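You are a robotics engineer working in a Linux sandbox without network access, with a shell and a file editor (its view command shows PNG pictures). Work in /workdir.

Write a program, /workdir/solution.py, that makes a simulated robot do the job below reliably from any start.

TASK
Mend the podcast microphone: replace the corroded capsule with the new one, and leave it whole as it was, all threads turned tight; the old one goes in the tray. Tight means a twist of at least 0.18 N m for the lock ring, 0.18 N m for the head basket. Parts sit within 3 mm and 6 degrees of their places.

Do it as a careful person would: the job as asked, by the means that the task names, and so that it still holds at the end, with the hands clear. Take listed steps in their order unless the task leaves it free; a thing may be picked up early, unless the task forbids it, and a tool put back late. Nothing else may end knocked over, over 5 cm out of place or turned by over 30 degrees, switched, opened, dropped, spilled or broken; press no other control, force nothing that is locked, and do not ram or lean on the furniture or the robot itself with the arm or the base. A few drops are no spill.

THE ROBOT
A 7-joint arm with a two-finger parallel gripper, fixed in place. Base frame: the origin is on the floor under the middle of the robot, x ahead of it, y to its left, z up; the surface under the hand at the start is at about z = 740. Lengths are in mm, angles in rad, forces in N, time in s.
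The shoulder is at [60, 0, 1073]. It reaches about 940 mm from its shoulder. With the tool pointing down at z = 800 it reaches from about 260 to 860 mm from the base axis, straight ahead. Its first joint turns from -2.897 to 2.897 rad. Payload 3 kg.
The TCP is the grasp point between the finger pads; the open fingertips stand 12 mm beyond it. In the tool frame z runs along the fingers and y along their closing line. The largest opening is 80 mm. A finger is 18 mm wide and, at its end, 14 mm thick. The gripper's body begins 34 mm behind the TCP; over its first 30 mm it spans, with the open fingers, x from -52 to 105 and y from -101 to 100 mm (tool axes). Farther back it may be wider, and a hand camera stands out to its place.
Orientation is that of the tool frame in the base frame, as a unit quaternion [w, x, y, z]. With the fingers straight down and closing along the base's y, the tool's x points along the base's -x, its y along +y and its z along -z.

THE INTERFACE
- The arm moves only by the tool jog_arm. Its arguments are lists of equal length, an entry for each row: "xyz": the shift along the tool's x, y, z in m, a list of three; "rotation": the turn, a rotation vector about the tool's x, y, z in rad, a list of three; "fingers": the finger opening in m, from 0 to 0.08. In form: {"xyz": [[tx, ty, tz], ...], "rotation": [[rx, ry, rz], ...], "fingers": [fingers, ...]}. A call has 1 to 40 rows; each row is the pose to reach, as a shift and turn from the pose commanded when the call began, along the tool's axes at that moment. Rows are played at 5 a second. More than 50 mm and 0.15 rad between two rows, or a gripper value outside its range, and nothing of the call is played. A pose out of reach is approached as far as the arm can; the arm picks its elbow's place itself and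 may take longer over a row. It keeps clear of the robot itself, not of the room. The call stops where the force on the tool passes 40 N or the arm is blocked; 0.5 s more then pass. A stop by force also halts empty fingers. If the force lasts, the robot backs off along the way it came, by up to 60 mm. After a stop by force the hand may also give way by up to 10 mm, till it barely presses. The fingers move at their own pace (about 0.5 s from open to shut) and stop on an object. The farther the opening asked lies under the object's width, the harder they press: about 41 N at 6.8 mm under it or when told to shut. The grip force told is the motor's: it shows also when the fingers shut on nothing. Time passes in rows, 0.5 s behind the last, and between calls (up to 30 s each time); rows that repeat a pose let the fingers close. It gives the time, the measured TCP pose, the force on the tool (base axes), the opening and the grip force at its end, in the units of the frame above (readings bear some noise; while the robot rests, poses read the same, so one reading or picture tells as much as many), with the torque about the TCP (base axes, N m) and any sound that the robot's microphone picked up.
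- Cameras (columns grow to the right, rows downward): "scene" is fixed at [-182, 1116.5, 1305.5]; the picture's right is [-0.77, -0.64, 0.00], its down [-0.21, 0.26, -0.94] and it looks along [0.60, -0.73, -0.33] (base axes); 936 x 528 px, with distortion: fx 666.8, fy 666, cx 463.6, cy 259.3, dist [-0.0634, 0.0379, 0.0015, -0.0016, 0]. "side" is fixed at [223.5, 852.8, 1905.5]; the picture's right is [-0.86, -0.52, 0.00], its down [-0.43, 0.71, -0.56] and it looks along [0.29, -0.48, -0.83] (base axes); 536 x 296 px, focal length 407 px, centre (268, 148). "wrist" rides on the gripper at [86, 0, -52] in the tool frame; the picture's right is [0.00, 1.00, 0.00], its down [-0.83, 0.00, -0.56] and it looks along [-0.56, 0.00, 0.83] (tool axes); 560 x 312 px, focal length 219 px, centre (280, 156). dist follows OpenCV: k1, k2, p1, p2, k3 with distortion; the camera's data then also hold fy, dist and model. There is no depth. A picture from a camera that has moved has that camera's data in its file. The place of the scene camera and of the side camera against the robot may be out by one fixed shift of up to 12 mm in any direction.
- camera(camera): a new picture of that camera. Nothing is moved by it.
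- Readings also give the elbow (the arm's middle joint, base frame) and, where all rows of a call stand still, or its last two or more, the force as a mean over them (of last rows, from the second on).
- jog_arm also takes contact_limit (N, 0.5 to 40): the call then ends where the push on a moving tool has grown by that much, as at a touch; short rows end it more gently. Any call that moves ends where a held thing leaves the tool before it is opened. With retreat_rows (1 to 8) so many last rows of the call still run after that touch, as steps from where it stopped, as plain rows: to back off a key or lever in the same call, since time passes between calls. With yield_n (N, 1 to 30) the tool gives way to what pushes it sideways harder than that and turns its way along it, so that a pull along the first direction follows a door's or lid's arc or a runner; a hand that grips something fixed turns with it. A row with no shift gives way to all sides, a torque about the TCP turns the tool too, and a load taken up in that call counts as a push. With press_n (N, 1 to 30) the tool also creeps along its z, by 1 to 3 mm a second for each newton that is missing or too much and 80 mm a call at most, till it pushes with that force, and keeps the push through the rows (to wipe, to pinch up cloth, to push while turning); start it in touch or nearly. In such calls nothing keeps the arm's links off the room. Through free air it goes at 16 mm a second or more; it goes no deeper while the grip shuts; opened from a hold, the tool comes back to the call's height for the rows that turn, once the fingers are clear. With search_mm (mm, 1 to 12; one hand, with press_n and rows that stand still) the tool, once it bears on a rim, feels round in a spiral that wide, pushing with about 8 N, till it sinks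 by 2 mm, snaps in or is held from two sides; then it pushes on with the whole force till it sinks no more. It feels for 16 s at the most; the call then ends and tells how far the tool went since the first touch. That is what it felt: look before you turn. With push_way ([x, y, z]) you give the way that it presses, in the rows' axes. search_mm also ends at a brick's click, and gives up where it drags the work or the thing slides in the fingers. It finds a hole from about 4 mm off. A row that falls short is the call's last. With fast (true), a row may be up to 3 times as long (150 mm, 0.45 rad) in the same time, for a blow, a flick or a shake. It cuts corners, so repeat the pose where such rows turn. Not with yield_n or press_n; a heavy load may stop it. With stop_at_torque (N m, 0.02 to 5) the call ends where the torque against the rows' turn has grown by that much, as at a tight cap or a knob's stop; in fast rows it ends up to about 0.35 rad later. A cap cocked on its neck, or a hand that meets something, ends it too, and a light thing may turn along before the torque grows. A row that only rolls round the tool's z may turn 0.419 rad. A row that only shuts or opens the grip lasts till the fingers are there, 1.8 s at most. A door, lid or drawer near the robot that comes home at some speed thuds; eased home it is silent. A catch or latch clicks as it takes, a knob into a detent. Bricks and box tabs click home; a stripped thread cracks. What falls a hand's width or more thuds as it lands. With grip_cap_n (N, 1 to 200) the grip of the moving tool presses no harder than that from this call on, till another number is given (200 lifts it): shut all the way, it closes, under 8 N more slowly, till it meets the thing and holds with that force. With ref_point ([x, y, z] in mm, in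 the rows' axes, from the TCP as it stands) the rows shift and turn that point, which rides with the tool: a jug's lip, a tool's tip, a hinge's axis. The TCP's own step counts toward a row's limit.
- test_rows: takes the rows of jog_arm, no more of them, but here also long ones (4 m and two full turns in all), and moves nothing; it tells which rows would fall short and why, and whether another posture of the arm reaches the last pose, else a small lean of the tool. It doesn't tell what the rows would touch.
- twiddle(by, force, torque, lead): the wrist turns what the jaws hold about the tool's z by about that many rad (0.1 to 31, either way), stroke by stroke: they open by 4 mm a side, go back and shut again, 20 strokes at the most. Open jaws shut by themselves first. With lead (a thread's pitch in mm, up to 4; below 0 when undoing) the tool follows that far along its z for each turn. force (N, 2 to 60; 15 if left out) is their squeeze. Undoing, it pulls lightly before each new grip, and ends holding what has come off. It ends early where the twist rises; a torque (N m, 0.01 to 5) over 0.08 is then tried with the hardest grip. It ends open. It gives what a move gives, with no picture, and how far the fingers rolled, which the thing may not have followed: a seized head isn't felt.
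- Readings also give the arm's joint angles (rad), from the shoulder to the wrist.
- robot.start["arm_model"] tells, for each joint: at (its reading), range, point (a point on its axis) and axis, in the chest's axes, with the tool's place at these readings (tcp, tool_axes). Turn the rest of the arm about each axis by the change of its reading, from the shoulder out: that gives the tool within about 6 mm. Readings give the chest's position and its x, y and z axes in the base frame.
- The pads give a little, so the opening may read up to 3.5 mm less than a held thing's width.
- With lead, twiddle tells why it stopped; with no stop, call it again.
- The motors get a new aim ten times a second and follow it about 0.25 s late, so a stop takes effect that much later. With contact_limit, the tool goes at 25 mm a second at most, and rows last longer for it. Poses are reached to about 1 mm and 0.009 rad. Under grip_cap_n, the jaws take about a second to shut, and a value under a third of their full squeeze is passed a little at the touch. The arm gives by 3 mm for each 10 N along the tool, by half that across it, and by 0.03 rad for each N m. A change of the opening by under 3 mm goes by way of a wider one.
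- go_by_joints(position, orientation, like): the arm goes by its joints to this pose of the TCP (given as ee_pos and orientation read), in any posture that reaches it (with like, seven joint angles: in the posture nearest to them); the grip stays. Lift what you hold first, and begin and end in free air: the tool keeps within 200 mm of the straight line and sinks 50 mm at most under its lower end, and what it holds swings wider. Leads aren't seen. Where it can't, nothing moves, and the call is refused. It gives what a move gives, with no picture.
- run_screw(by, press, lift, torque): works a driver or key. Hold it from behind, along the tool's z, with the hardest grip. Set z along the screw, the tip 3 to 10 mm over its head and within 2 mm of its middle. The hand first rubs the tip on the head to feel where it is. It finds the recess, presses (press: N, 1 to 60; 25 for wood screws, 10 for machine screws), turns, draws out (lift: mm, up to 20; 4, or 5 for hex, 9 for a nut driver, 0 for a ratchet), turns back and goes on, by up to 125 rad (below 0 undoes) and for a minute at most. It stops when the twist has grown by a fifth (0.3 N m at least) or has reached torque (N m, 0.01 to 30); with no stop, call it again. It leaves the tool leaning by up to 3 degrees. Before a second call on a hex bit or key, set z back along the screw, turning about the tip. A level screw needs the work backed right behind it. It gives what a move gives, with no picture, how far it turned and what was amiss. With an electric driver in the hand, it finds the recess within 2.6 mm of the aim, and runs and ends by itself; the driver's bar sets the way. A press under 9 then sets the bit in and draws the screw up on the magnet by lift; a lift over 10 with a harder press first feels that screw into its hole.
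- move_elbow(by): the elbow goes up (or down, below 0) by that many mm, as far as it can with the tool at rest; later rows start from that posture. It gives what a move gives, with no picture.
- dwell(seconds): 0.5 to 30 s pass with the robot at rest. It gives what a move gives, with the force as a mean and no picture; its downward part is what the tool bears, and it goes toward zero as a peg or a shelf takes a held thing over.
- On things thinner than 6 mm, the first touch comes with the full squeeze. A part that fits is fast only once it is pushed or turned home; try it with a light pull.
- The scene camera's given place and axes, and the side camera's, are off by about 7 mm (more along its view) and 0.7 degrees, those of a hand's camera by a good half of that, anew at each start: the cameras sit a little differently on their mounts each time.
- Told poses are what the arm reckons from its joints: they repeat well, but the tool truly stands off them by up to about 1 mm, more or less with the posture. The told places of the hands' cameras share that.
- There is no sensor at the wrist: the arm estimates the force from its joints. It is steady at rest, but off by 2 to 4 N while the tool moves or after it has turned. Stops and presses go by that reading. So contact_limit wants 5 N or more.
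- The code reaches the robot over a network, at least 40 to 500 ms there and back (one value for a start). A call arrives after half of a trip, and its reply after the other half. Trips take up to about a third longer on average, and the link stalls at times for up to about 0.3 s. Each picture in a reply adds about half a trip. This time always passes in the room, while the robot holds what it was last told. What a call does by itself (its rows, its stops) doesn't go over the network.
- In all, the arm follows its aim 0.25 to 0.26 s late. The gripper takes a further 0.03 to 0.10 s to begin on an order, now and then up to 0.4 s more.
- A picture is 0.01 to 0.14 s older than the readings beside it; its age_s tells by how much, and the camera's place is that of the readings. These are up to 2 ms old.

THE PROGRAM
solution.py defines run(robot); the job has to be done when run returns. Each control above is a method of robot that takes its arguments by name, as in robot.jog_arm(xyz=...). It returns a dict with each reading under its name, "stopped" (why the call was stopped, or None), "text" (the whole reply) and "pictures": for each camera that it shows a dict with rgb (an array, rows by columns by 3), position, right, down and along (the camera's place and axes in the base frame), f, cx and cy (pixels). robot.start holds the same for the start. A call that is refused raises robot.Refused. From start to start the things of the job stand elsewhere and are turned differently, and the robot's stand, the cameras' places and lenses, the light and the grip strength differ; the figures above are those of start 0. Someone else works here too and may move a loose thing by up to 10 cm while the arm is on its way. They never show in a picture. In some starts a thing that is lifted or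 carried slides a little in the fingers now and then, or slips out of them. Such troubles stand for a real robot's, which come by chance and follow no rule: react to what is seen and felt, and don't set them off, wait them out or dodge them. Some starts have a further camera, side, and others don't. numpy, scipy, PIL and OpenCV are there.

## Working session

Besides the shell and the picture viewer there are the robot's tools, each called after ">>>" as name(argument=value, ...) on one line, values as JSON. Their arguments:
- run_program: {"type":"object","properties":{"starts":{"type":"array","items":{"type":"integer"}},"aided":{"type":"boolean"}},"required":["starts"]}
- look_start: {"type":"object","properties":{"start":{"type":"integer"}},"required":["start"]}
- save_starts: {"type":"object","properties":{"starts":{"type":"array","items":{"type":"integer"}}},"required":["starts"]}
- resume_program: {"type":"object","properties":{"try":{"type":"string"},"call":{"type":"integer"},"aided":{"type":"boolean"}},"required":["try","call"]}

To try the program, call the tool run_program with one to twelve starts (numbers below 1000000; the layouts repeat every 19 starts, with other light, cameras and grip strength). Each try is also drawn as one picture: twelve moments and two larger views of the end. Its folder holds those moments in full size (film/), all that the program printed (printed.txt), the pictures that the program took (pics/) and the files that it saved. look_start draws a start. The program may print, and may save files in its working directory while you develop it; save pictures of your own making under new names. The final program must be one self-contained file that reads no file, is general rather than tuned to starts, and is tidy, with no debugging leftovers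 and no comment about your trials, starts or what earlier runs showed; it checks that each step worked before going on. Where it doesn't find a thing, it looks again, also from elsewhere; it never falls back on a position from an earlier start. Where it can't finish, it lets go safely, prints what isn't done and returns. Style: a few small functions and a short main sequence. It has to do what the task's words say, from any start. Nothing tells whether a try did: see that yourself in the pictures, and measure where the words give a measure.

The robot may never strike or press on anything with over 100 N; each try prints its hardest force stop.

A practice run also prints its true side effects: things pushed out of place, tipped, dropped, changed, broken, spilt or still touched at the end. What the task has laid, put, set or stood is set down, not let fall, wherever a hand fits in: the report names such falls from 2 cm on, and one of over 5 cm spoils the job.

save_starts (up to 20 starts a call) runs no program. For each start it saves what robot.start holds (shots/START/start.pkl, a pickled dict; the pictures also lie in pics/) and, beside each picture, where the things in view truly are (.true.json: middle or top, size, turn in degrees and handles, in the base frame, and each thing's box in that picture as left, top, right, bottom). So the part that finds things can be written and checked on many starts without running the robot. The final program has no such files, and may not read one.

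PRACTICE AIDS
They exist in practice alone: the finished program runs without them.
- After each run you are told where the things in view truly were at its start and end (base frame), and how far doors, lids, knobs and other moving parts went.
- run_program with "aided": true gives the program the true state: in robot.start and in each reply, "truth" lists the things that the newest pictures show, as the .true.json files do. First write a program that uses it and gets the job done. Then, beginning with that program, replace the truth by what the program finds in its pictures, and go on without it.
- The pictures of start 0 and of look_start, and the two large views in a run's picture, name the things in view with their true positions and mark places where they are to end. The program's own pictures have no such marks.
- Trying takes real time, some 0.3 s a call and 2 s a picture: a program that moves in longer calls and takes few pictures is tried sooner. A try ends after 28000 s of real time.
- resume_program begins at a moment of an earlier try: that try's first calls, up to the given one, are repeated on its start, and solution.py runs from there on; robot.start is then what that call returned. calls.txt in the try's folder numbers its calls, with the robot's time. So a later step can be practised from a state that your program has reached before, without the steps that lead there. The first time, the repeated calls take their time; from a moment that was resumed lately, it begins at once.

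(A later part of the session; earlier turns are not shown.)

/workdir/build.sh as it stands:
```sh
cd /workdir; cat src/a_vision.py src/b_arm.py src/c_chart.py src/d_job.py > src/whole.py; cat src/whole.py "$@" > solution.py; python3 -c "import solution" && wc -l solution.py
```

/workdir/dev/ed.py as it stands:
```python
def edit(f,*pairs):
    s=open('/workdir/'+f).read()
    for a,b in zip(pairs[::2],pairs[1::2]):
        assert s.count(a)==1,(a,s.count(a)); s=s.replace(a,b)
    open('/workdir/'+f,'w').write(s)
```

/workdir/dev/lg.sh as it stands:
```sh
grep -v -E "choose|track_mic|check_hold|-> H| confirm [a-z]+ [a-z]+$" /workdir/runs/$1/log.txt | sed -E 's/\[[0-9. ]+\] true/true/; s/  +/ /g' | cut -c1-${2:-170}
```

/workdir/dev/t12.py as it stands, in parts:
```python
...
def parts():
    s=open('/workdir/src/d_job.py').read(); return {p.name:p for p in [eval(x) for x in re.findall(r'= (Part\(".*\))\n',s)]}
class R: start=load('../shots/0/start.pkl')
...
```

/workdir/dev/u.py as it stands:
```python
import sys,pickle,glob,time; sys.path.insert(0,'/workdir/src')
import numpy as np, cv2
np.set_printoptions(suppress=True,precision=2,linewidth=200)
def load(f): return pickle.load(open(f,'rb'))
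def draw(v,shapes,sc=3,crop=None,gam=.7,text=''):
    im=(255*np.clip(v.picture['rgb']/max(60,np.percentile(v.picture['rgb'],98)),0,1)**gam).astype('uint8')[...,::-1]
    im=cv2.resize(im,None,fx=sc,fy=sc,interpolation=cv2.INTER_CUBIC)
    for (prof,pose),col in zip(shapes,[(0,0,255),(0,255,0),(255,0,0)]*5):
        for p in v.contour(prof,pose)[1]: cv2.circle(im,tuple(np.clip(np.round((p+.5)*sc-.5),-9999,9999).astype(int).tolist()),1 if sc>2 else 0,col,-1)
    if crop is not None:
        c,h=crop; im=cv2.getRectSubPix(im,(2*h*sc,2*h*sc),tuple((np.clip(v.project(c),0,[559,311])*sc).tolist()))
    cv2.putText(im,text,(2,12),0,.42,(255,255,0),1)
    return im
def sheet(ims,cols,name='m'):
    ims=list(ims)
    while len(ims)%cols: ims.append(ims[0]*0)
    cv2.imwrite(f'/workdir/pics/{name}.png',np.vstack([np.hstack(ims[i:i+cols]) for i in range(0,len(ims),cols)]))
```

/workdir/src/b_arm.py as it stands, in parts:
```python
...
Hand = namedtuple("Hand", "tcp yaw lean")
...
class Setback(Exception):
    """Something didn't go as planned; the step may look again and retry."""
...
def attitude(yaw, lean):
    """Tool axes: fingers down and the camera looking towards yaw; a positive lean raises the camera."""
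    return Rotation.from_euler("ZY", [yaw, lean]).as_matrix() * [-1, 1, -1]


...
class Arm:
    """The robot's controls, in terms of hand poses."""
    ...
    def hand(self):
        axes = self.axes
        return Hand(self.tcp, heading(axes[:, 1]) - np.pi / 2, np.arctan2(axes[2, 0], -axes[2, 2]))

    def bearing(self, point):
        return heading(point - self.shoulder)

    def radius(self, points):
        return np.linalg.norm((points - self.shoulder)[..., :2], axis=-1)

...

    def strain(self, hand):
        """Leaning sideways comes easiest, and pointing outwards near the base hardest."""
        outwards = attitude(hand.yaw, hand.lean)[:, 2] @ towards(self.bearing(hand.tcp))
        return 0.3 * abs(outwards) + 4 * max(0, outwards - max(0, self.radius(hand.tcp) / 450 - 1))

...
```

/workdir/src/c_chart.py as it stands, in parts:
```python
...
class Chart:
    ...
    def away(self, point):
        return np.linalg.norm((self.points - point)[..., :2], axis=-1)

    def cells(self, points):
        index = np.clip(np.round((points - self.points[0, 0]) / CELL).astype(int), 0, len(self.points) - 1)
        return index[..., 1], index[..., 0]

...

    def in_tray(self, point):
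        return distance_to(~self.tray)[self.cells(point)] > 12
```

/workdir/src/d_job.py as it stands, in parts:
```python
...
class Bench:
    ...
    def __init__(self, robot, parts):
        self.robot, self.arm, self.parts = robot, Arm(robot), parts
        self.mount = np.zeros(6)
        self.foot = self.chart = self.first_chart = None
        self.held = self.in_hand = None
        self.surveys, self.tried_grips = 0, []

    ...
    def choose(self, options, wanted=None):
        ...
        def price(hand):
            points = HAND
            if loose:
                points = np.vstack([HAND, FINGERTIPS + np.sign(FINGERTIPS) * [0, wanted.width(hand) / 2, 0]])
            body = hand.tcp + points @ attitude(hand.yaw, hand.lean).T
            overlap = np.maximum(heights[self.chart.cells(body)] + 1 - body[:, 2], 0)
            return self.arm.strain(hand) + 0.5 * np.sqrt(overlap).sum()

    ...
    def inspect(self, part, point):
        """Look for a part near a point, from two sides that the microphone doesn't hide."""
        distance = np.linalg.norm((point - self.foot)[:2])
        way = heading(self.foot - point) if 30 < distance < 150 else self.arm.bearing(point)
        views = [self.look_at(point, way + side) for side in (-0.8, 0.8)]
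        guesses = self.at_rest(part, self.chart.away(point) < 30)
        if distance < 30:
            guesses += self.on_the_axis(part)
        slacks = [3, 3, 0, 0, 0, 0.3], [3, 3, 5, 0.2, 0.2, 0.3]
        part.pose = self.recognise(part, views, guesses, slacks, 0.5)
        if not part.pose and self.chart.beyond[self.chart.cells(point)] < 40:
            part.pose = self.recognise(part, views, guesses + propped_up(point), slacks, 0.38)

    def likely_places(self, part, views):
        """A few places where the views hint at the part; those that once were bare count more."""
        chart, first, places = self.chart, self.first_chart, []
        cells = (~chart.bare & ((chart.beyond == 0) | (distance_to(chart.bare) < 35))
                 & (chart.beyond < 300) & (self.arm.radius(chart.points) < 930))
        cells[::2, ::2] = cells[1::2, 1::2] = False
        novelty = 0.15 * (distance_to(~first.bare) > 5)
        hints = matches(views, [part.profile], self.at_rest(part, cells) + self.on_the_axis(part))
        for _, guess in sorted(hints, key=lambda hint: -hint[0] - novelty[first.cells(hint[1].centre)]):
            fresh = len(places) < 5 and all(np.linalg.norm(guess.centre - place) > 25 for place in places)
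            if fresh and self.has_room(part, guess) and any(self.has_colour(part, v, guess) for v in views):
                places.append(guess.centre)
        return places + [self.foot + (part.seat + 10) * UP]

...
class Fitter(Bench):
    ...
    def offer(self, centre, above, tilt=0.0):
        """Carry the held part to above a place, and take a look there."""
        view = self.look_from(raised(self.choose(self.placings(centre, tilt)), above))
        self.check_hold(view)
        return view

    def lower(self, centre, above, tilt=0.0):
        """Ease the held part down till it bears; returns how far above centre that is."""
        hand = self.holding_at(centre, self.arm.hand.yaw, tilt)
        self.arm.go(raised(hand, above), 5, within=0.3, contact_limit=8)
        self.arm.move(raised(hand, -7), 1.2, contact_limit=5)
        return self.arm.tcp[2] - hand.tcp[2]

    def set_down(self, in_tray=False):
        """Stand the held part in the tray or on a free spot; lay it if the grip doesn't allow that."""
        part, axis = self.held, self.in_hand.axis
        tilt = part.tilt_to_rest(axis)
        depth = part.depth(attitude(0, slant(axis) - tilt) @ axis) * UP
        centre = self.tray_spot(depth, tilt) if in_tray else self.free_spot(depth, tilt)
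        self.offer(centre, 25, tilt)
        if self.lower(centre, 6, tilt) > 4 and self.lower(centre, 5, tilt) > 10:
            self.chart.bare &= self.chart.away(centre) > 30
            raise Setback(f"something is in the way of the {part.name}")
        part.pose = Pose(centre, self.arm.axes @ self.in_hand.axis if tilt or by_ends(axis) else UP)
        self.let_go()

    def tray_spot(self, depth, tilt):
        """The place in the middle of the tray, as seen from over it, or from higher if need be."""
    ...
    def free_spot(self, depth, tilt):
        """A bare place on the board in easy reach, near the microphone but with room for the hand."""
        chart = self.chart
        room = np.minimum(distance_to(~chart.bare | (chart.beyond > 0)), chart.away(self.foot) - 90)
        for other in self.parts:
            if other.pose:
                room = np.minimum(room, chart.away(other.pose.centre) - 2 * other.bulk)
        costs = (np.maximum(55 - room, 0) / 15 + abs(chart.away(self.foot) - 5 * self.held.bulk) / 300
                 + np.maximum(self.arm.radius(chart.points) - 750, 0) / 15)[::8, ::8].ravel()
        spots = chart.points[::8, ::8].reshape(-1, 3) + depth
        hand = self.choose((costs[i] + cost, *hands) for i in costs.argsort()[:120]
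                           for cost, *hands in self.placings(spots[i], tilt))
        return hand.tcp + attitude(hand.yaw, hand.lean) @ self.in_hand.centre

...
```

>>> run_program(starts=[19,20,22,23,25,26,29,32], aided=true)

```text
start 19: the program ran to its end; ended at 873 s after 434 calls; force stops 0; side effects: none; picture: runs/033_start19/film.png
truly, at the start (base frame, mm): new capsule middle [514.0, 475.0, 772.0], turned -63.0 degrees; head basket middle [530.0, 310.0, 846.0], turned -90.0 degrees; tray top [530.0, 20.0, 758.0], turned -90.0 degrees; podcast microphone middle [530.0, 310.0, 793.0], turned -90.0 degrees; beige kit board middle [580.0, 310.0, 753.0], turned -90.0 degrees; red scrap tray middle [530.0, 20.0, 765.0], turned -90.0 degrees; microphone leaflet middle [850.0, 356.0, 873.0], turned -89.0 degrees
truly, at the end (base frame, mm): new capsule middle [529.0, 310.0, 841.0], turned -76.0 degrees; head basket middle [529.0, 309.0, 846.0], turned 73.0 degrees; corroded capsule middle [530.0, 20.0, 776.0], turned -121.0 degrees; tray top [530.0, 20.0, 758.0], turned -90.0 degrees; podcast microphone middle [529.0, 309.0, 793.0], turned -91.0 degrees; beige kit board middle [580.0, 310.0, 753.0], turned -90.0 degrees; microphone leaflet middle [850.0, 356.0, 873.0], turned -89.0 degrees; red scrap tray middle [530.0, 20.0, 765.0], turned -90.0 degrees
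DROP head basket ([401.0, 281.0, 774.0], 169); the microphone is mended

start 20: the program ran to its end; ended at 1159 s after 494 calls; force stops 0; side effects: dm ring is still touched; dm capsule is still touched; picture: runs/033_start20/film.png
truly, at the start (base frame, mm): new capsule middle [628.0, 509.0, 772.0], turned 60.0 degrees; head basket middle [680.0, 260.0, 846.0], turned -90.0 degrees; tray top [680.0, -30.0, 758.0], turned -90.0 degrees
truly, at the end (base frame, mm): new capsule middle [679.0, 264.0, 841.0], turned 48.0 degrees; foam insert middle [778.0, 212.0, 768.0], turned -91.0 degrees; lock ring middle [807.0, 32.0, 794.0], turned 178.0 degrees; head basket middle [842.0, 263.0, 779.0], turned -92.0 degrees; corroded capsule middle [680.0, -29.0, 771.0], turned 26.0 degrees; tray top [680.0, -29.0, 758.0], turned -90.0 degrees; red scrap tray middle [680.0, -29.0, 765.0], turned -90.0 degrees; beige kit board middle [730.0, 261.0, 753.0], turned -90.0 degrees; podcast microphone middle [679.0, 263.0, 793.0], turned -90.0 degrees; microphone leaflet middle [1025.0, 279.0, 873.0], turned -92.0 degrees; folded yellow t-shirt middle [913.0, -260.0, 777.0], turned -89.0 degrees; folded yellow t-shirt middle [922.0, -267.0, 756.0], turned -91.0 degrees; pile board middle [920.0, -265.0, 743.0], turned -90.0 degrees
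DROP head basket ([842.0, 262.0, 779.0], 91); the hand couldn't get where it was sent; DROP foam insert ([779.0, 211.0, 768.0], 0); it slipped out of the fingers; DROP lock ring ([638.0, 208.0, 770.0], 146); DROP corroded capsule ([736.0, 458.0, 767.0], 97); something is in the arm's way; something is in the arm's way; something is in the arm's way; something is in the arm's way; something is in the arm's way; something is in the arm's way; not done: fit the lock ring, fit the foam insert, fit the head basket

start 22: the program ran to its end; ended at 841 s after 440 calls; force stops 0; side effects: none; picture: runs/033_start22/film.png
truly, at the start (base frame, mm): new capsule middle [682.0, 613.0, 772.0], turned 151.0 degrees; head basket middle [630.0, 360.0, 846.0], turned -90.0 degrees; tray top [630.0, 70.0, 758.0], turned -90.0 degrees; red scrap tray middle [630.0, 70.0, 765.0], turned -90.0 degrees; folded yellow t-shirt middle [863.0, -160.0, 777.0], turned -89.0 degrees; folded yellow t-shirt middle [872.0, -167.0, 756.0], turned -91.0 degrees; pile board middle [870.0, -165.0, 743.0], turned -90.0 degrees
truly, at the end (base frame, mm): new capsule middle [630.0, 359.0, 841.0], turned 72.0 degrees; head basket middle [630.0, 359.0, 846.0], turned 139.0 degrees; corroded capsule middle [630.0, 69.0, 776.0], turned -104.0 degrees; tray top [630.0, 70.0, 758.0], turned -90.0 degrees; podcast microphone middle [630.0, 359.0, 793.0], turned -90.0 degrees; beige kit board middle [680.0, 360.0, 753.0], turned -90.0 degrees; red scrap tray middle [630.0, 70.0, 765.0], turned -90.0 degrees; microphone leaflet middle [955.0, 461.0, 873.0], turned -93.0 degrees
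it slipped out of the fingers; the hand couldn't get where it was sent; the microphone is mended

start 23: the program ran to its end; ended at 2523 s after 983 calls; force stops 0; side effects: none; picture: runs/033_start23/film.png
truly, at the start (base frame, mm): new capsule middle [609.0, 540.0, 772.0], turned 153.0 degrees; head basket middle [530.0, 360.0, 846.0], turned -90.0 degrees; tray top [530.0, 70.0, 758.0], turned -90.0 degrees; podcast microphone middle [530.0, 360.0, 793.0], turned -90.0 degrees; beige kit board middle [580.0, 360.0, 753.0], turned -90.0 degrees
truly, at the end (base frame, mm): new capsule middle [329.0, 287.0, 756.0], turned 133.0 degrees; foam insert middle [398.0, 452.0, 754.0], turned -51.0 degrees; lock ring middle [571.0, 220.0, 760.0], turned 122.0 degrees; head basket middle [818.0, 71.0, 765.0], turned 58.0 degrees; corroded capsule middle [530.0, 69.0, 776.0], turned -108.0 degrees; tray top [530.0, 70.0, 758.0], turned -90.0 degrees; red scrap tray middle [530.0, 70.0, 765.0], turned -90.0 degrees; podcast microphone middle [530.0, 360.0, 793.0], turned -90.0 degrees; beige kit board middle [580.0, 360.0, 753.0], turned -90.0 degrees
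DROP head basket ([820.0, 73.0, 765.0], 91); the hand couldn't get where it was sent; DROP foam insert ([398.0, 452.0, 754.0], 0); DROP new capsule ([329.0, 287.0, 756.0], 52); the hand couldn't get where it was sent; the hand couldn't get where it was sent; the hand couldn't get where it was sent; the hand couldn't get where it was sent; the hand couldn't get where it was sent; the hand couldn't get where it was sent; the hand couldn't get where it was sent; the hand couldn't get where it was sent; not done: fit the new capsule, fit the lock ring, fit the foam insert, fit the head basket

start 25: the program ran to its end; ended at 1265 s after 645 calls; force stops 0; side effects: none; picture: runs/033_start25/film.png
truly, at the start (base frame, mm): new capsule middle [668.0, 489.0, 772.0], turned 91.0 degrees; head basket middle [630.0, 360.0, 846.0], turned -90.0 degrees; tray top [630.0, 70.0, 758.0], turned -90.0 degrees; red scrap tray middle [630.0, 70.0, 765.0], turned -90.0 degrees; podcast microphone middle [630.0, 360.0, 793.0], turned -90.0 degrees; beige kit board middle [680.0, 360.0, 753.0], turned -90.0 degrees
truly, at the end (base frame, mm): new capsule middle [630.0, 360.0, 841.0], turned 171.0 degrees; head basket middle [630.0, 360.0, 846.0], turned 54.0 degrees; corroded capsule middle [631.0, 70.0, 776.0], turned -104.0 degrees; tray top [630.0, 70.0, 758.0], turned -90.0 degrees; podcast microphone middle [630.0, 360.0, 793.0], turned -90.0 degrees; beige kit board middle [680.0, 360.0, 753.0], turned -90.0 degrees; red scrap tray middle [630.0, 70.0, 765.0], turned -90.0 degrees; microphone leaflet middle [967.0, 321.0, 873.0], turned -94.0 degrees
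DROP head basket ([765.0, 463.0, 779.0], 91); DROP foam insert ([732.0, 398.0, 772.0], 90); DROP lock ring ([653.0, 249.0, 760.0], 180); the hand couldn't get where it was sent; DROP new capsule ([516.0, 470.0, 753.0], 97); the microphone is mended

start 26: the program ran to its end; ended at 1018 s after 529 calls; force stops 0; side effects: none; picture: runs/033_start26/film.png
truly, at the start (base frame, mm): new capsule middle [648.0, 495.0, 772.0], turned 94.0 degrees; head basket middle [580.0, 260.0, 846.0], turned -90.0 degrees; tray top [580.0, -30.0, 758.0], turned -90.0 degrees; podcast microphone middle [580.0, 260.0, 793.0], turned -90.0 degrees; beige kit board middle [630.0, 260.0, 753.0], turned -90.0 degrees
truly, at the end (base frame, mm): new capsule middle [580.0, 260.0, 841.0], turned 71.0 degrees; head basket middle [580.0, 260.0, 846.0], turned 144.0 degrees; corroded capsule middle [576.0, -39.0, 771.0], turned 175.0 degrees; tray top [580.0, -30.0, 758.0], turned -90.0 degrees; podcast microphone middle [580.0, 260.0, 793.0], turned -90.0 degrees; beige kit board middle [630.0, 260.0, 753.0], turned -90.0 degrees; microphone leaflet middle [908.0, 289.0, 873.0], turned -90.0 degrees; red scrap tray middle [580.0, -30.0, 765.0], turned -90.0 degrees
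DROP foam insert ([544.0, 343.0, 772.0], 90); DROP corroded capsule ([684.0, 272.0, 767.0], 97); it slipped out of the fingers; the microphone is mended

start 29: the program ran to its end; ended at 1332 s after 550 calls; force stops 0; side effects: none; picture: runs/033_start29/film.png
truly, at the start (base frame, mm): new capsule middle [594.0, 565.0, 772.0], turned -117.0 degrees; head basket middle [530.0, 260.0, 846.0], turned -90.0 degrees; tray top [530.0, -30.0, 758.0], turned -90.0 degrees; red scrap tray middle [530.0, -30.0, 765.0], turned -90.0 degrees; podcast microphone middle [530.0, 260.0, 793.0], turned -90.0 degrees; beige kit board middle [580.0, 260.0, 753.0], turned -90.0 degrees; folded yellow t-shirt middle [763.0, -260.0, 777.0], turned -89.0 degrees
truly, at the end (base frame, mm): new capsule middle [530.0, 261.0, 841.0], turned -134.0 degrees; head basket middle [529.0, 261.0, 846.0], turned 139.0 degrees; corroded capsule middle [530.0, -29.0, 776.0], turned -122.0 degrees; tray top [530.0, -30.0, 758.0], turned -90.0 degrees; podcast microphone middle [529.0, 261.0, 793.0], turned -90.0 degrees; beige kit board middle [580.0, 260.0, 753.0], turned -90.0 degrees; red scrap tray middle [530.0, -30.0, 765.0], turned -90.0 degrees; microphone leaflet middle [857.0, 368.0, 873.0], turned -88.0 degrees
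DROP foam insert ([635.0, 264.0, 768.0], 180); DROP lock ring ([650.0, -139.0, 751.0], 14); DROP corroded capsule ([542.0, 260.0, 851.0], 0); the microphone is mended

start 32: the program ran to its end; ended at 945 s after 479 calls; force stops 0; side effects: none; picture: runs/033_start32/film.png
truly, at the start (base frame, mm): new capsule middle [252.0, 699.0, 772.0], turned -9.0 degrees; head basket middle [545.0, 488.0, 846.0], turned -45.0 degrees; tray top [750.0, 283.0, 758.0], turned -45.0 degrees; red scrap tray middle [750.0, 283.0, 765.0], turned -45.0 degrees; podcast microphone middle [545.0, 488.0, 793.0], turned -45.0 degrees
truly, at the end (base frame, mm): new capsule middle [544.0, 488.0, 841.0], turned -107.0 degrees; head basket middle [545.0, 488.0, 846.0], turned -177.0 degrees; corroded capsule middle [750.0, 283.0, 776.0], turned -56.0 degrees; tray top [750.0, 283.0, 758.0], turned -45.0 degrees; podcast microphone middle [545.0, 488.0, 793.0], turned -45.0 degrees; beige kit board middle [580.0, 523.0, 753.0], turned -45.0 degrees; red scrap tray middle [750.0, 283.0, 765.0], turned -45.0 degrees; microphone leaflet middle [779.0, 734.0, 873.0], turned -42.0 degrees
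DROP lock ring ([662.0, 486.0, 760.0], 0); DROP new capsule ([413.0, 492.0, 772.0], 180); the microphone is mended
```

```bash
cd /workdir; sh dev/lg.sh 033_start20 330 | grep -B9 -A10 -m1 "arm's way"; echo; sh dev/lg.sh 033_start23 300 | grep -A24 "DROP new" | tail -22; echo;  sed -n 312,332p runs/030_start3/log.txt | sed -E 's/  +/ /g' | cut -c1-150
```

```text
1023.5 pick lock ring H([658.6 440.6 771.8] tw-0.90 l-0.60)
1023.5 take_hold lock ring H([658.6 440.6 771.8] tw-0.90 l-0.60)
1032.1 fingers 3 H([658.2 440.5 771.7] tw-0.90 l-0.60) F [-1.3, -0.6, -0.1] Tz 0.05 w 36.9 36.0 
 in hand P([4.2 0. 9.7] [0.57 0. 0.82])
1034.6 set_down
1034.6 offer [800.3 39.6 774.4] 25 1.57
 in hand P([4.1 0.1 9.2] [ 0.57 -0. 0.82])
1053.2 lower [800.3 39.6 774.4] 6 1.57
1055.4 move 6 H([806.4 46.9 800.6] tw1.49 l0.97) F [-2.7, -1.9, -0.2] Tz 0.19 w 36.9 36.2 row 6: the arm was blocked (forearm on 
setback: something is in the arm's way
1057.3 set_down
1057.3 offer [800.3 39.6 774.4] 25 1.57
 in hand P([ 4.1 -0.1 9.1] [ 0.57 -0. 0.82])
1059.3 lower [800.3 39.6 774.4] 6 1.57
1061.7 move 5 H([806.9 46.1 798.8] tw1.48 l0.96) F [1.2, -0.2, 0.1] Tz -0.11 w 36.9 35.7 row 5: the arm was blocked (forearm on 
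setback: something is in the arm's way
1063.6 set_down
1063.6 offer [800.3 39.6 774.4] 25 1.57
 in hand P([ 4.5 -0.1 8.9] [ 0.57 -0. 0.82])
1066.1 lower [800.3 39.6 774.4] 6 1.57

 610.9 approach new capsule 0.00 1.25
 610.9 search new capsule
 610.9 survey
 633.7 inspect new capsule [406.5 475.9 753.1]
 REC inspect p77 new capsule None sup None true ([329.0, 287.0, 756.0], 52)
 REC inspect p77 new capsule None sup None true ([329.0, 287.0, 756.0], 52)
 671.6 inspect new capsule [334. 288.4 753.1]
 REC inspect p79 new capsule None sup None true ([329.0, 287.0, 756.0], 52)
 690.5 inspect new capsule [846.5 50.9 758. ]
 REC inspect p81 new capsule None sup None true ([329.0, 287.0, 756.0], 52)
 702.1 inspect new capsule [156.5 195.9 753.1]
 708.4 move 15 H([321.1 13.8 875.2] tw0.74 l-0.00) F [-0.5, -0.2, -1.2] Tz -0.2 w 80.0 0.1 ['out of reach, approached as far as the arm can: row 13 (row 13: joint 4 at its end (1 is a'] ELBOW [-56.9, 281.9, 1190.0] [-0.906, -1.232, 1.424, 3.033, 1.393, 1.253, -1.59]
 709.5 move 3 H([319.6 13.9 874.6] tw0.74 l-0.01) F [-0.9, -1.1, -0.4] Tz -0.09 w 80.0 0.0 ['out of reach, approached as far as the arm can: row 1 (row 1: joint 4 at its end (1 is at '] ELBOW [-62.0, 299.9, 1114.1] [-0.927, -1.461, 1.496, 3.033, 1.489, 1.473, -1.613]
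 710.5 move 3 H([318.3 13.8 874.7] tw0.74 l-0.00) F [-1.0, -0.5, -0.7] Tz -0.23 w 80.0 0.1 ['out of reach, approached as far as the arm can: row 1 (row 1: joint 2, 4 at its end (1 is '] ELBOW [-60.9, 301.0, 1038.9] [-0.932, -1.681, 1.557, 3.035, 1.573, 1.688, -1.618]
setback: the hand couldn't get where it was sent
 723.6 approach new capsule 0.00 1.25
 723.6 search new capsule
 723.6 survey
 746.1 inspect new capsule [399. 478.4 753.1]
 REC inspect p91 new capsule None sup None true ([329.0, 287.0, 756.0], 52)
 REC inspect p91 new capsule None sup None true ([329.0, 287.0, 756.0], 52)
 784.3 inspect new capsule [321.5 280.9 758. ]

 695.2 set_down
 695.2 choose .
 -> H([589.6 501.5 782.8] tw1.50 l0.97) 
 695.2 offer [589.4 501.2 768.5] 25 0.00
 695.2 choose .
 -> H([589.6 501.5 782.8] tw1.50 l0.97) 
 702.4 check_hold .
 REC check_hold p54 foam insert None sup None [0.39 0.4 ] true ([590.0, 505.0, 792.0], 24)
 REC check_hold p54 foam insert P([589.2 501.6 787.8] [ 0. -0. 1.]) sup 0.43 [0.43 0.43] true ([590.0, 505.0, 792.0], 24)
 in hand P([-17.3 0.6 11.8] [ 0.83 -0. -0.56])
 702.4 lower [589.4 501.2 768.5] 6 0.00
 708.3 move 12 H([589.6 500.6 790.2] tw1.50 l0.97) F [-1.0, -0.7, 1.8] Tz 0.05 w 36.5 10.9 row 6: the force on the tool changed by 
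 -> 0.76 ([590.0, 504.0, 774.0], 24)
 708.3 let_go
 711.6 approach foam insert 0.00 1.25
 711.6 choose . foam insert
 -> H([589.4 501.2 782.5] tw-0.10 l0.00) 
 715.1 move 16 H([588.2 500. 897.4] tw1.08 l0.71) F [-0.5, -0.5, 1.6] Tz -0.02 w 51.5 0.1 ['out of reach, approached as far as the arm can: row 5 (row
 716.0 move 12 H([586.7 497.8 893.8] tw1.02 l0.68) F [-1.2, -0.9, 1.3] Tz 0.04 w 51.5 0.1 ['out of reach, approached as far as the arm can: row 1 (row
 717.1 move 12 H([584.9 495.7 890.1] tw0.97 l0.64) F [-1.9, -1.5, 0.1] Tz 0.33 w 51.5 0.1 ['out of reach, approached as far as the arm can: row 1 (row
 721.5 confirm foam insert
```

```bash
cd /workdir; cat dev/e1.py | head -30; cat runs/025_start2/printed.txt runs/026_start3/printed.txt | cut -c1-250 | head -20; tail -12 runs/025_start2/solution.py
```

```text
def run(robot):
    robot.start.setdefault('arm_model',{'point':[[60,0,0]]}); print(robot.start['joint angles'])
    a=Arm(robot); a.opening=80 if a.width>70 else 0; robot.start['joint angles']=[0.913, -0.34, 0.016, 2.302, 0.005, 1.182, 0.925]
    a.straighten(); print(a.hand,a.state['joint angles'],a.state['stopped'],a.width)
    a.go(raised(a.hand,-50)); print(a.hand,a.state['joint angles'],a.width)
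[-0.773, -1.653, 1.03, 2.454, 1.189, 1.97, -0.983]
Hand(tcp=array([ 359.8,  335.8, 1099.8]), yaw=np.float64(0.840509234640666), lean=np.float64(-0.001825939540605981)) [1.656, -0.436, -0.733, 2.327, -0.312, 1.166, 0.257] None 80.0
Hand(tcp=array([ 359.2,  335.7, 1049.7]), yaw=np.float64(0.8405113137189595), lean=np.float64(-0.0026419119539385152)) [1.646, -0.375, -0.764, 2.416, -0.3, 1.023, 0.236] 80.0
[-2.253, -0.606, 2.85, 1.951, 0.689, 0.103, -3.641]
Traceback (most recent call last):
  File "solution.py", line 958, in run
    a.straighten(); print(a.hand,a.state['joint angles'],a.state['stopped'],a.width)
    ~~~~~~~~~~~~^^
  File "solution.py", line 282, in straighten
    self.state = self.robot.go_by_joints(position=home.tcp.tolist(), orientation=orientation.tolist(),
                 ~~~~~~~~~~~~~~~~~~~~~~~^^^^^^^^^^^^^^^^^^^^^^^^^^^^^^^^^^^^^^^^^^^^^^^^^^^^^^^^^^^^^^

def run(robot):
    robot.start.setdefault('arm_model',{'point':[[60,0,0]]}); print(robot.start['joint angles'])
    a=Arm(robot); a.opening=80 if a.width>70 else 0; robot.start['joint angles']=[0.913, -0.34, 0.016, 2.302, 0.005, 1.182, 0.925]
    a.straighten(); print(a.hand,a.state['joint angles'],a.state['stopped'],a.width)
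    a.go(raised(a.hand,-50)); print(a.hand,a.state['joint angles'],a.width)
```

```bash
cd /workdir/dev; grep -l move_elbow ../runs/*/solution.py | cut -c9-11 | uniq | tr '\n' ' '; grep -h -B3 -A3 move_elbow $(grep -l move_elbow ../runs/*/solution.py | tail -1) /dev/null; cat > t20.py <<'E'
from u import *
for d in sorted(glob.glob(f'../runs/{sys.argv[1]}_*')):
    print(d[-8:],*['%d'%(load(f)['elbow'][2]/10) for f in sorted(glob.glob(d+'/p*.pkl'))[::3]])
E
python3 t20.py 032
```

```text
Traceback (most recent call last):
  File "/workdir/dev/t20.py", line 3, in <module>
    print(d[-8:],*['%d'%(load(f)['elbow'][2]/10) for f in sorted(glob.glob(d+'/p*.pkl'))[::3]])
                         ~~~~~~~^^^^^^^^^
KeyError: 'elbow'
```

```bash
cd /workdir/dev; sed -i "s/load(f)\['elbow'\]/load(f)['last']['elbow']/" t20.py; python3 t20.py 032
```

```text
_start40 139 127 126 131 126 125 120 120 116 119 119 119 124 120 121
_start44 139 129 127 137 129 127 121 122 118 120 121 119 120 122 117 127
_start46 139 135 135 139 130 130 135 135 134 134 135 127 134 130 135 136 139 129 130 133 134
_start47 139 132 131 130 127 125 121 125 120 124 126 123 124 115 125 131
_start48 139 136 136 139 130 131 136 136 135 135 135 135 132 136 137
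_start49 139 134 133 132 127 125 123 127 121 125 126 130 127 125 119 137 133 125 122 109 121 122 123 114 122 124 132
_start50 139 130 130 138 128 129 129 129 129 128 134 126 128 132 127 134 136 133 125 133 132 133 130 135 124 124 127 132 133 126 127 123 124
_start51 138 128 128 139 129 130 128 127 127 127 119 127 122 127 128
_start52 139 136 137 139 130 130 137 137 136 136 135 136 136 134 125 137
_start53 138 134 135 139 129 130 134 133 133 132 135 132 125 133 134
_start54 139 128 128 138 128 130 139 130 130 137 138 123 126 121 118 114 113 118 119 124 128 125
_start55 139 131 131 138 128 130 130 129 129 128 128 124 129 119 123 129
```

```bash
cd /workdir; awk '$2>505 && $2<512' runs/030_start1/calls.txt; awk '$2>1050 && $2<1056' runs/033_start20/calls.txt; cat > dev/e1.py <<'E'

def run(robot):
    r=robot.start
    for k in range(3):
        print(r['time_s'],r['joint angles'],r['elbow'],r['ee_pos'],r['orientation'],r['stopped'],r['text'][:200] if k else '')
        try: r=robot.move_elbow(by=300)
        except robot.Refused as e: print('refused',e)
E
sh build.sh dev/e1.py
```

```text
264 509.9 s dwell
265 511.1 s jog_arm
430 1050.6 s jog_arm
431 1053.2 s jog_arm
432 1053.5 s camera
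433 1055.4 s jog_arm
1015 solution.py
```

>>> resume_program(try="030_start1", call=265)

```text
start 1: the program ran to its end; ended at 515 s after 3 calls; force stops 0; side effects: none; picture: runs/034_start1/film.png
truly, at the start (base frame, mm): new capsule middle [628.0, 509.0, 772.0], turned 60.0 degrees; head basket middle [680.0, 260.0, 846.0], turned -90.0 degrees; tray top [680.0, -30.0, 758.0], turned -90.0 degrees; red scrap tray middle [680.0, -30.0, 765.0], turned -90.0 degrees
truly, at the end (base frame, mm): new capsule middle [491.0, 456.0, 753.0], turned 43.0 degrees; foam insert middle [761.0, 139.0, 768.0], turned -101.0 degrees; lock ring middle [680.0, 419.0, 760.0], turned 151.0 degrees; head basket middle [438.0, 103.0, 765.0], turned -32.0 degrees; corroded capsule middle [680.0, -30.0, 776.0], turned -115.0 degrees; tray top [680.0, -30.0, 758.0], turned -90.0 degrees; red scrap tray middle [680.0, -30.0, 765.0], turned -90.0 degrees; folded yellow t-shirt middle [913.0, -260.0, 777.0], turned -89.0 degrees; folded yellow t-shirt middle [922.0, -267.0, 756.0], turned -91.0 degrees; pile board middle [920.0, -265.0, 743.0], turned -90.0 degrees; podcast microphone middle [680.0, 260.0, 793.0], turned -90.0 degrees; beige kit board middle [730.0, 260.0, 753.0], turned -90.0 degrees
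511.1 [-2.26, -0.794, 1.925, 1.986, 0.888, 1.037, -1.306] [276.1, 139.8, 1273.9] [641.0, -121.3, 916.3] [-0.001, -0.268, 0.963, 0.0] None 
512.9 [-2.803, -0.393, 2.573, 2.037, 0.29, 0.794, -0.944] [250.1, 19.8, 1338.0] [640.9, -121.9, 916.8] [-0.003, -0.268, 0.963, 0.0] None time_s: 512.9
ee_pos: [640.9, -121.9, 916.8]
orientation: [-0.003, -0.268, 0.963, 0.0]
contact_force: [-1.7, -0.2, -0.5]
ft_torque: [0.02, -0.13, -0.26]
gripper_width: 79.9
finger_force: 0.1
joint ang
513.8 [-2.801, -0.394, 2.573, 2.037, 0.293, 0.794, -0.946] [250.1, 19.8, 1338.0] [640.9, -121.8, 916.6] [-0.002, -0.268, 0.963, 0.0] None time_s: 513.8
ee_pos: [640.9, -121.8, 916.6]
orientation: [-0.002, -0.268, 0.963, 0.0]
contact_force: [-1.6, -0.1, -0.4]
ft_torque: [0.02, -0.04, -0.23]
gripper_width: 79.9
finger_force: 0.0
joint ang
```

>>> resume_program(try="033_start20", call=431)

```text
start 20: the program ran to its end; ended at 1057 s after 3 calls; force stops 0; side effects: dm ring is still touched; dm capsule is still touched; picture: runs/035_start20/film.png
truly, at the start (base frame, mm): new capsule middle [628.0, 509.0, 772.0], turned 60.0 degrees; head basket middle [680.0, 260.0, 846.0], turned -90.0 degrees; tray top [680.0, -30.0, 758.0], turned -90.0 degrees
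truly, at the end (base frame, mm): new capsule middle [681.0, 260.0, 841.0], turned 42.0 degrees; foam insert middle [779.0, 211.0, 768.0], turned -91.0 degrees; lock ring middle [802.0, 38.0, 801.0], turned 179.0 degrees; head basket middle [842.0, 262.0, 779.0], turned -92.0 degrees; corroded capsule middle [680.0, -30.0, 771.0], turned 26.0 degrees; tray top [680.0, -30.0, 758.0], turned -90.0 degrees; red scrap tray middle [680.0, -30.0, 765.0], turned -90.0 degrees; beige kit board middle [730.0, 260.0, 753.0], turned -90.0 degrees; podcast microphone middle [680.0, 260.0, 793.0], turned -90.0 degrees; microphone leaflet middle [1025.0, 279.0, 873.0], turned -92.0 degrees; folded yellow t-shirt middle [913.0, -260.0, 777.0], turned -89.0 degrees; folded yellow t-shirt middle [922.0, -267.0, 756.0], turned -91.0 degrees; pile board middle [920.0, -265.0, 743.0], turned -90.0 degrees
1053.2 [0.232, 1.279, 0.105, 0.827, -1.018, 1.518, -0.946] [375.0, 84.0, 1085.0] [802.4, 48.7, 803.9] [-0.331, -0.619, 0.631, -0.331] None 
1054.2 [0.232, 1.278, 0.105, 0.827, -1.018, 1.518, -0.946] [374.9, 83.9, 1086.0] [802.4, 48.7, 803.8] [-0.331, -0.619, 0.631, -0.331] None time_s: 1054.2
ee_pos: [802.4, 48.7, 803.8]
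orientation: [-0.331, -0.619, 0.631, -0.331]
contact_force: [7.7, 0.4, -3.1]
ft_torque: [-0.44, 0.44, -0.47]
gripper_width: 36.9
finger_force: 36.0
joint an
1055.4 [0.232, 1.278, 0.105, 0.827, -1.018, 1.518, -0.946] [375.0, 84.1, 1085.0] [802.4, 48.8, 803.8] [-0.331, -0.619, 0.631, -0.331] None time_s: 1055.4
ee_pos: [802.4, 48.8, 803.8]
orientation: [-0.331, -0.619, 0.631, -0.331]
contact_force: [7.5, 0.4, -3.1]
ft_torque: [-0.47, 0.43, -0.45]
gripper_width: 36.9
finger_force: 36.1
joint an
```

```bash
cd /workdir/dev && python3 - <<'E'
from ed import edit
edit('src/b_arm.py',
'''    def strain(self, hand):
''','''    def forearm(self, hand):
        """Points on the underside of the wrist and of the forearm's end."""
        flange = hand.tcp - 207 * attitude(hand.yaw, hand.lean)[:, 2]
        points = [(back, side, 70 - abs(back - 90) / 5) for back in range(0, 181, 45) for side in (-45, 0, 45)]
        return flange + points @ attitude(self.bearing(flange), 0).T

    def strain(self, hand):
''')
edit('src/d_job.py',
'''            body = hand.tcp + points @ attitude(hand.yaw, hand.lean).T
''','''            body = np.vstack([hand.tcp + points @ attitude(hand.yaw, hand.lean).T, self.arm.forearm(hand)])
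''',
'''        self.offer(centre, 25, tilt)
        if self.lower(centre, 6, tilt) > 4 and self.lower(centre, 5, tilt) > 10:
            self.chart.bare &= self.chart.away(centre) > 30
            raise Setback(f"something is in the way of the {part.name}")
''','''        try:
            self.offer(centre, 25, tilt)
            if self.lower(centre, 6, tilt) > 4 and self.lower(centre, 5, tilt) > 10:
                raise Setback(f"something is in the way of the {part.name}")
        except Setback:
            self.bad_spots.append(centre)
            raise
''',
'''self.surveys, self.tried_grips = 0, []''','''self.surveys, self.tried_grips, self.bad_spots = 0, [], []''',
'''        costs = (np.maximum(55 - room, 0) / 15 + abs(chart.away(self.foot) - 5 * self.held.bulk) / 300
''','''        for spot in self.bad_spots:
            room = np.minimum(room, 25 + chart.away(spot) / 3)
        costs = (np.maximum(55 - room, 0) / 15 + abs(chart.away(self.foot) - 5 * self.held.bulk) / 300
''',
'''        if not part.pose and self.chart.beyond[self.chart.cells(point)] < 40:
''','''        if not part.pose and self.first_chart.in_the_open(point):
''',
'''                 & (chart.beyond < 300) & (self.arm.radius(chart.points) < 930))
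''','''                 & (chart.beyond < 300) & (abs(self.arm.radius(chart.points) - 600) < 330))
''')
edit('src/c_chart.py',
'''    def in_tray(self, point):
''','''    def in_the_open(self, point):
        """Whether a point is on or at the board, or on the bare table."""
        return self.beyond[self.cells(point)] < 40 or self.bare[self.cells(point)]

    def in_tray(self, point):
''')
E
cd /workdir; sh build.sh dev/hooks.py dev/drops.py; cd dev; cat > t21.py <<'E'
from t12 import *
a=Arm(R); h=Hand(np.array([802.4,48.7,803.9]),a.bearing(np.array([802.4,48.7,0]))+1.49,.97); print(a.forearm(h).round())
E
python3 t21.py | tr '\n' ' '
```

```text
1109 solution.py
[[818. 176. 869.]  [805. 219. 869.]  [792. 263. 869.]  [775. 164. 860.]  [762. 207. 860.]  [749. 250. 860.]  [731. 151. 851.]  [719. 194. 851.]  [706. 237. 851.]  [688. 138. 860.]  [676. 181. 860.]  [663. 224. 860.]  [645. 125. 869.]  [632. 169. 869.]  [620. 212. 869.]] 
```

>>> run_program(starts=[20,23,27,35,28,31,36,37], aided=true)

```text
start 20: the program ran to its end; ended at 1624 s after 732 calls; force stops 0; side effects: none; picture: runs/036_start20/film.png
truly, at the start (base frame, mm): new capsule middle [628.0, 509.0, 772.0], turned 60.0 degrees; head basket middle [680.0, 260.0, 846.0], turned -90.0 degrees; tray top [680.0, -30.0, 758.0], turned -90.0 degrees
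truly, at the end (base frame, mm): new capsule middle [681.0, 261.0, 841.0], turned -17.0 degrees; head basket middle [681.0, 260.0, 846.0], turned 138.0 degrees; corroded capsule middle [677.0, -26.0, 771.0], turned -173.0 degrees; tray top [680.0, -30.0, 758.0], turned -90.0 degrees; podcast microphone middle [681.0, 260.0, 793.0], turned -90.0 degrees; beige kit board middle [730.0, 260.0, 753.0], turned -90.0 degrees; red scrap tray middle [680.0, -30.0, 765.0], turned -90.0 degrees; microphone leaflet middle [1025.0, 279.0, 873.0], turned -92.0 degrees
DROP corroded capsule ([460.0, 116.0, 753.0], 97); the hand couldn't get where it was sent; it slipped out of the fingers; DROP new capsule ([760.0, 220.0, 767.0], 97); the hand couldn't get where it was sent; the microphone is mended

start 23: the program ran to its end; ended at 2765 s after 1112 calls; force stops 0; side effects: none; picture: runs/036_start23/film.png
truly, at the start (base frame, mm): new capsule middle [609.0, 540.0, 772.0], turned 153.0 degrees; head basket middle [530.0, 360.0, 846.0], turned -90.0 degrees; tray top [530.0, 70.0, 758.0], turned -90.0 degrees; podcast microphone middle [530.0, 360.0, 793.0], turned -90.0 degrees; beige kit board middle [580.0, 360.0, 753.0], turned -90.0 degrees
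truly, at the end (base frame, mm): new capsule middle [530.0, 359.0, 841.0], turned 158.0 degrees; foam insert middle [529.0, 359.0, 853.0], turned -85.0 degrees; lock ring middle [530.0, 360.0, 833.0], turned -59.0 degrees; head basket middle [235.0, 38.0, 765.0], turned 110.0 degrees; corroded capsule middle [521.0, 70.0, 776.0], turned -167.0 degrees; tray top [530.0, 70.0, 758.0], turned -90.0 degrees; podcast microphone middle [530.0, 360.0, 793.0], turned -91.0 degrees; beige kit board middle [580.0, 360.0, 753.0], turned -90.0 degrees; red scrap tray middle [530.0, 70.0, 765.0], turned -90.0 degrees; microphone leaflet middle [887.0, 328.0, 873.0], turned -86.0 degrees
DROP head basket ([513.0, 245.0, 786.0], 180); DROP corroded capsule ([630.0, 505.0, 774.0], 148); it slipped out of the fingers; the hand couldn't get where it was sent; the head basket is nowhere to be seen; the head basket is nowhere to be seen; the hand couldn't get where it was sent; the head basket is nowhere to be seen; the head basket is nowhere to be seen; the head basket is nowhere to be seen; the head basket is nowhere to be seen; the hand couldn't get where it was sent; not done: fit the head basket

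start 27: the program ran to its end; ended at 1119 s after 521 calls; force stops 0; side effects: none; picture: runs/036_start27/film.png
truly, at the start (base frame, mm): new capsule middle [507.0, 718.0, 753.0], turned 5.0 degrees; head basket middle [530.0, 310.0, 846.0], turned -90.0 degrees; tray top [530.0, 20.0, 758.0], turned -90.0 degrees; podcast microphone middle [530.0, 310.0, 793.0], turned -90.0 degrees; beige kit board middle [580.0, 310.0, 753.0], turned -90.0 degrees; red scrap tray middle [530.0, 20.0, 765.0], turned -90.0 degrees
truly, at the end (base frame, mm): new capsule middle [530.0, 309.0, 841.0], turned -51.0 degrees; head basket middle [530.0, 309.0, 846.0], turned 138.0 degrees; corroded capsule middle [530.0, 20.0, 776.0], turned -121.0 degrees; tray top [530.0, 20.0, 758.0], turned -90.0 degrees; podcast microphone middle [530.0, 309.0, 793.0], turned -90.0 degrees; beige kit board middle [580.0, 310.0, 753.0], turned -90.0 degrees; microphone leaflet middle [856.0, 337.0, 873.0], turned -87.0 degrees; red scrap tray middle [530.0, 20.0, 765.0], turned -90.0 degrees
DROP lock ring ([464.0, 336.0, 768.0], 151); DROP new capsule ([712.0, 433.0, 767.0], 97); the microphone is mended

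start 35: the program ran to its end; ended at 5056 s after 1982 calls; force stops 0; side effects: none; picture: runs/036_start35/film.png
truly, at the start (base frame, mm): new capsule middle [340.0, 727.0, 753.0], turned 50.0 degrees; head basket middle [615.0, 417.0, 846.0], turned -45.0 degrees; tray top [820.0, 212.0, 758.0], turned -45.0 degrees; podcast microphone middle [615.0, 417.0, 793.0], turned -45.0 degrees; beige kit board middle [651.0, 453.0, 753.0], turned -45.0 degrees
truly, at the end (base frame, mm): new capsule middle [340.0, 727.0, 753.0], turned 50.0 degrees; foam insert middle [732.0, 258.0, 768.0], turned 87.0 degrees; lock ring middle [536.0, 480.0, 760.0], turned 97.0 degrees; head basket middle [663.0, 513.0, 779.0], turned -28.0 degrees; corroded capsule middle [820.0, 212.0, 771.0], turned 10.0 degrees; tray top [820.0, 212.0, 758.0], turned -45.0 degrees; podcast microphone middle [615.0, 417.0, 793.0], turned -45.0 degrees
the hand couldn't get where it was sent; the new capsule is nowhere to be seen; the new capsule is nowhere to be seen; the new capsule is nowhere to be seen; the new capsule is nowhere to be seen; the new capsule is nowhere to be seen; the new capsule is nowhere to be seen; the hand couldn't get where it was sent; the hand couldn't get where it was sent; the hand couldn't get where it was sent; the new capsule is nowhere to be seen; DROP head basket ([663.0, 513.0, 779.0], 91); not done: fit the new capsule, fit the lock ring, fit the foam insert, fit the head basket

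start 28: the program ran to its end; ended at 1670 s after 928 calls; force stops 1, the hardest at 40 N; side effects: none; picture: runs/036_start28/film.png
truly, at the start (base frame, mm): new capsule middle [516.0, 619.0, 772.0], turned 45.0 degrees; head basket middle [530.0, 410.0, 846.0], turned -90.0 degrees; tray top [530.0, 120.0, 758.0], turned -90.0 degrees
truly, at the end (base frame, mm): new capsule middle [668.0, 388.0, 767.0], turned 104.0 degrees; head basket middle [531.0, 410.0, 846.0], turned 60.0 degrees; corroded capsule middle [532.0, 119.0, 771.0], turned 42.0 degrees; tray top [532.0, 121.0, 758.0], turned -90.0 degrees; podcast microphone middle [531.0, 410.0, 793.0], turned -91.0 degrees; beige kit board middle [581.0, 410.0, 753.0], turned -90.0 degrees; microphone leaflet middle [854.0, 449.0, 873.0], turned -88.0 degrees; red scrap tray middle [532.0, 121.0, 765.0], turned -90.0 degrees
DROP head basket ([314.0, 426.0, 772.0], 180); DROP foam insert ([535.0, 308.0, 772.0], 90); DROP lock ring ([705.0, 446.0, 760.0], 180); DROP corroded capsule ([607.0, 591.0, 767.0], 97); the microphone is mended

start 31: the program ran to its end; ended at 1129 s after 553 calls; force stops 0; side effects: none; picture: runs/036_start31/film.png
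truly, at the start (base frame, mm): new capsule middle [547.0, 549.0, 772.0], turned -19.0 degrees; head basket middle [580.0, 410.0, 846.0], turned -90.0 degrees; tray top [580.0, 120.0, 758.0], turned -90.0 degrees; podcast microphone middle [580.0, 410.0, 793.0], turned -90.0 degrees; red scrap tray middle [580.0, 120.0, 765.0], turned -90.0 degrees; beige kit board middle [630.0, 410.0, 753.0], turned -90.0 degrees
truly, at the end (base frame, mm): new capsule middle [579.0, 410.0, 841.0], turned -69.0 degrees; head basket middle [579.0, 410.0, 846.0], turned -134.0 degrees; corroded capsule middle [580.0, 120.0, 776.0], turned -104.0 degrees; tray top [580.0, 120.0, 758.0], turned -90.0 degrees; podcast microphone middle [579.0, 410.0, 793.0], turned -92.0 degrees; beige kit board middle [630.0, 410.0, 753.0], turned -90.0 degrees; microphone leaflet middle [909.0, 453.0, 873.0], turned -90.0 degrees; red scrap tray middle [580.0, 120.0, 765.0], turned -90.0 degrees
DROP head basket ([722.0, 339.0, 786.0], 180); DROP foam insert ([559.0, 517.0, 768.0], 0); DROP new capsule ([415.0, 437.0, 753.0], 97); the microphone is mended

start 36: the program ran to its end; ended at 883 s after 402 calls; force stops 0; side effects: none; picture: runs/036_start36/film.png
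truly, at the start (base frame, mm): new capsule middle [735.0, 577.0, 772.0], turned 38.0 degrees; head basket middle [680.0, 210.0, 846.0], turned -90.0 degrees; tray top [680.0, -80.0, 758.0], turned -90.0 degrees
truly, at the end (base frame, mm): new capsule middle [735.0, 577.0, 772.0], turned 38.0 degrees; foam insert middle [719.0, 350.0, 768.0], turned -80.0 degrees; lock ring middle [839.0, 164.0, 760.0], turned 172.0 degrees; head basket middle [780.0, 30.0, 786.0], turned 118.0 degrees; corroded capsule middle [675.0, -89.0, 771.0], turned 167.0 degrees; tray top [680.0, -80.0, 758.0], turned -90.0 degrees
DROP lock ring ([839.0, 164.0, 760.0], 0); DROP corroded capsule ([765.0, 163.0, 767.0], 97); the hand couldn't get where it was sent; the hand couldn't get where it was sent; the hand couldn't get where it was sent; the hand couldn't get where it was sent; the hand couldn't get where it was sent; the hand couldn't get where it was sent; the hand couldn't get where it was sent; the hand couldn't get where it was sent; the hand couldn't get where it was sent; the hand couldn't get where it was sent; not done: fit the new capsule, fit the lock ring, fit the foam insert, fit the head basket

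start 37: the program ran to its end; ended at 1380 s after 626 calls; force stops 0; side effects: none; picture: runs/036_start37/film.png
truly, at the start (base frame, mm): new capsule middle [569.0, 529.0, 772.0], turned -40.0 degrees; head basket middle [530.0, 310.0, 846.0], turned -90.0 degrees; tray top [530.0, 20.0, 758.0], turned -90.0 degrees; podcast microphone middle [530.0, 310.0, 793.0], turned -90.0 degrees; beige kit board middle [580.0, 310.0, 753.0], turned -90.0 degrees
truly, at the end (base frame, mm): new capsule middle [530.0, 311.0, 841.0], turned 86.0 degrees; head basket middle [530.0, 310.0, 846.0], turned 140.0 degrees; corroded capsule middle [531.0, 21.0, 771.0], turned 2.0 degrees; tray top [530.0, 20.0, 758.0], turned -90.0 degrees; podcast microphone middle [530.0, 310.0, 793.0], turned -90.0 degrees; beige kit board middle [580.0, 310.0, 753.0], turned -90.0 degrees; red scrap tray middle [530.0, 20.0, 765.0], turned -90.0 degrees; microphone leaflet middle [863.0, 245.0, 873.0], turned -93.0 degrees
DROP foam insert ([495.0, 415.0, 768.0], 180); DROP corroded capsule ([354.0, 212.0, 753.0], 97); it slipped out of the fingers; the microphone is mended
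```

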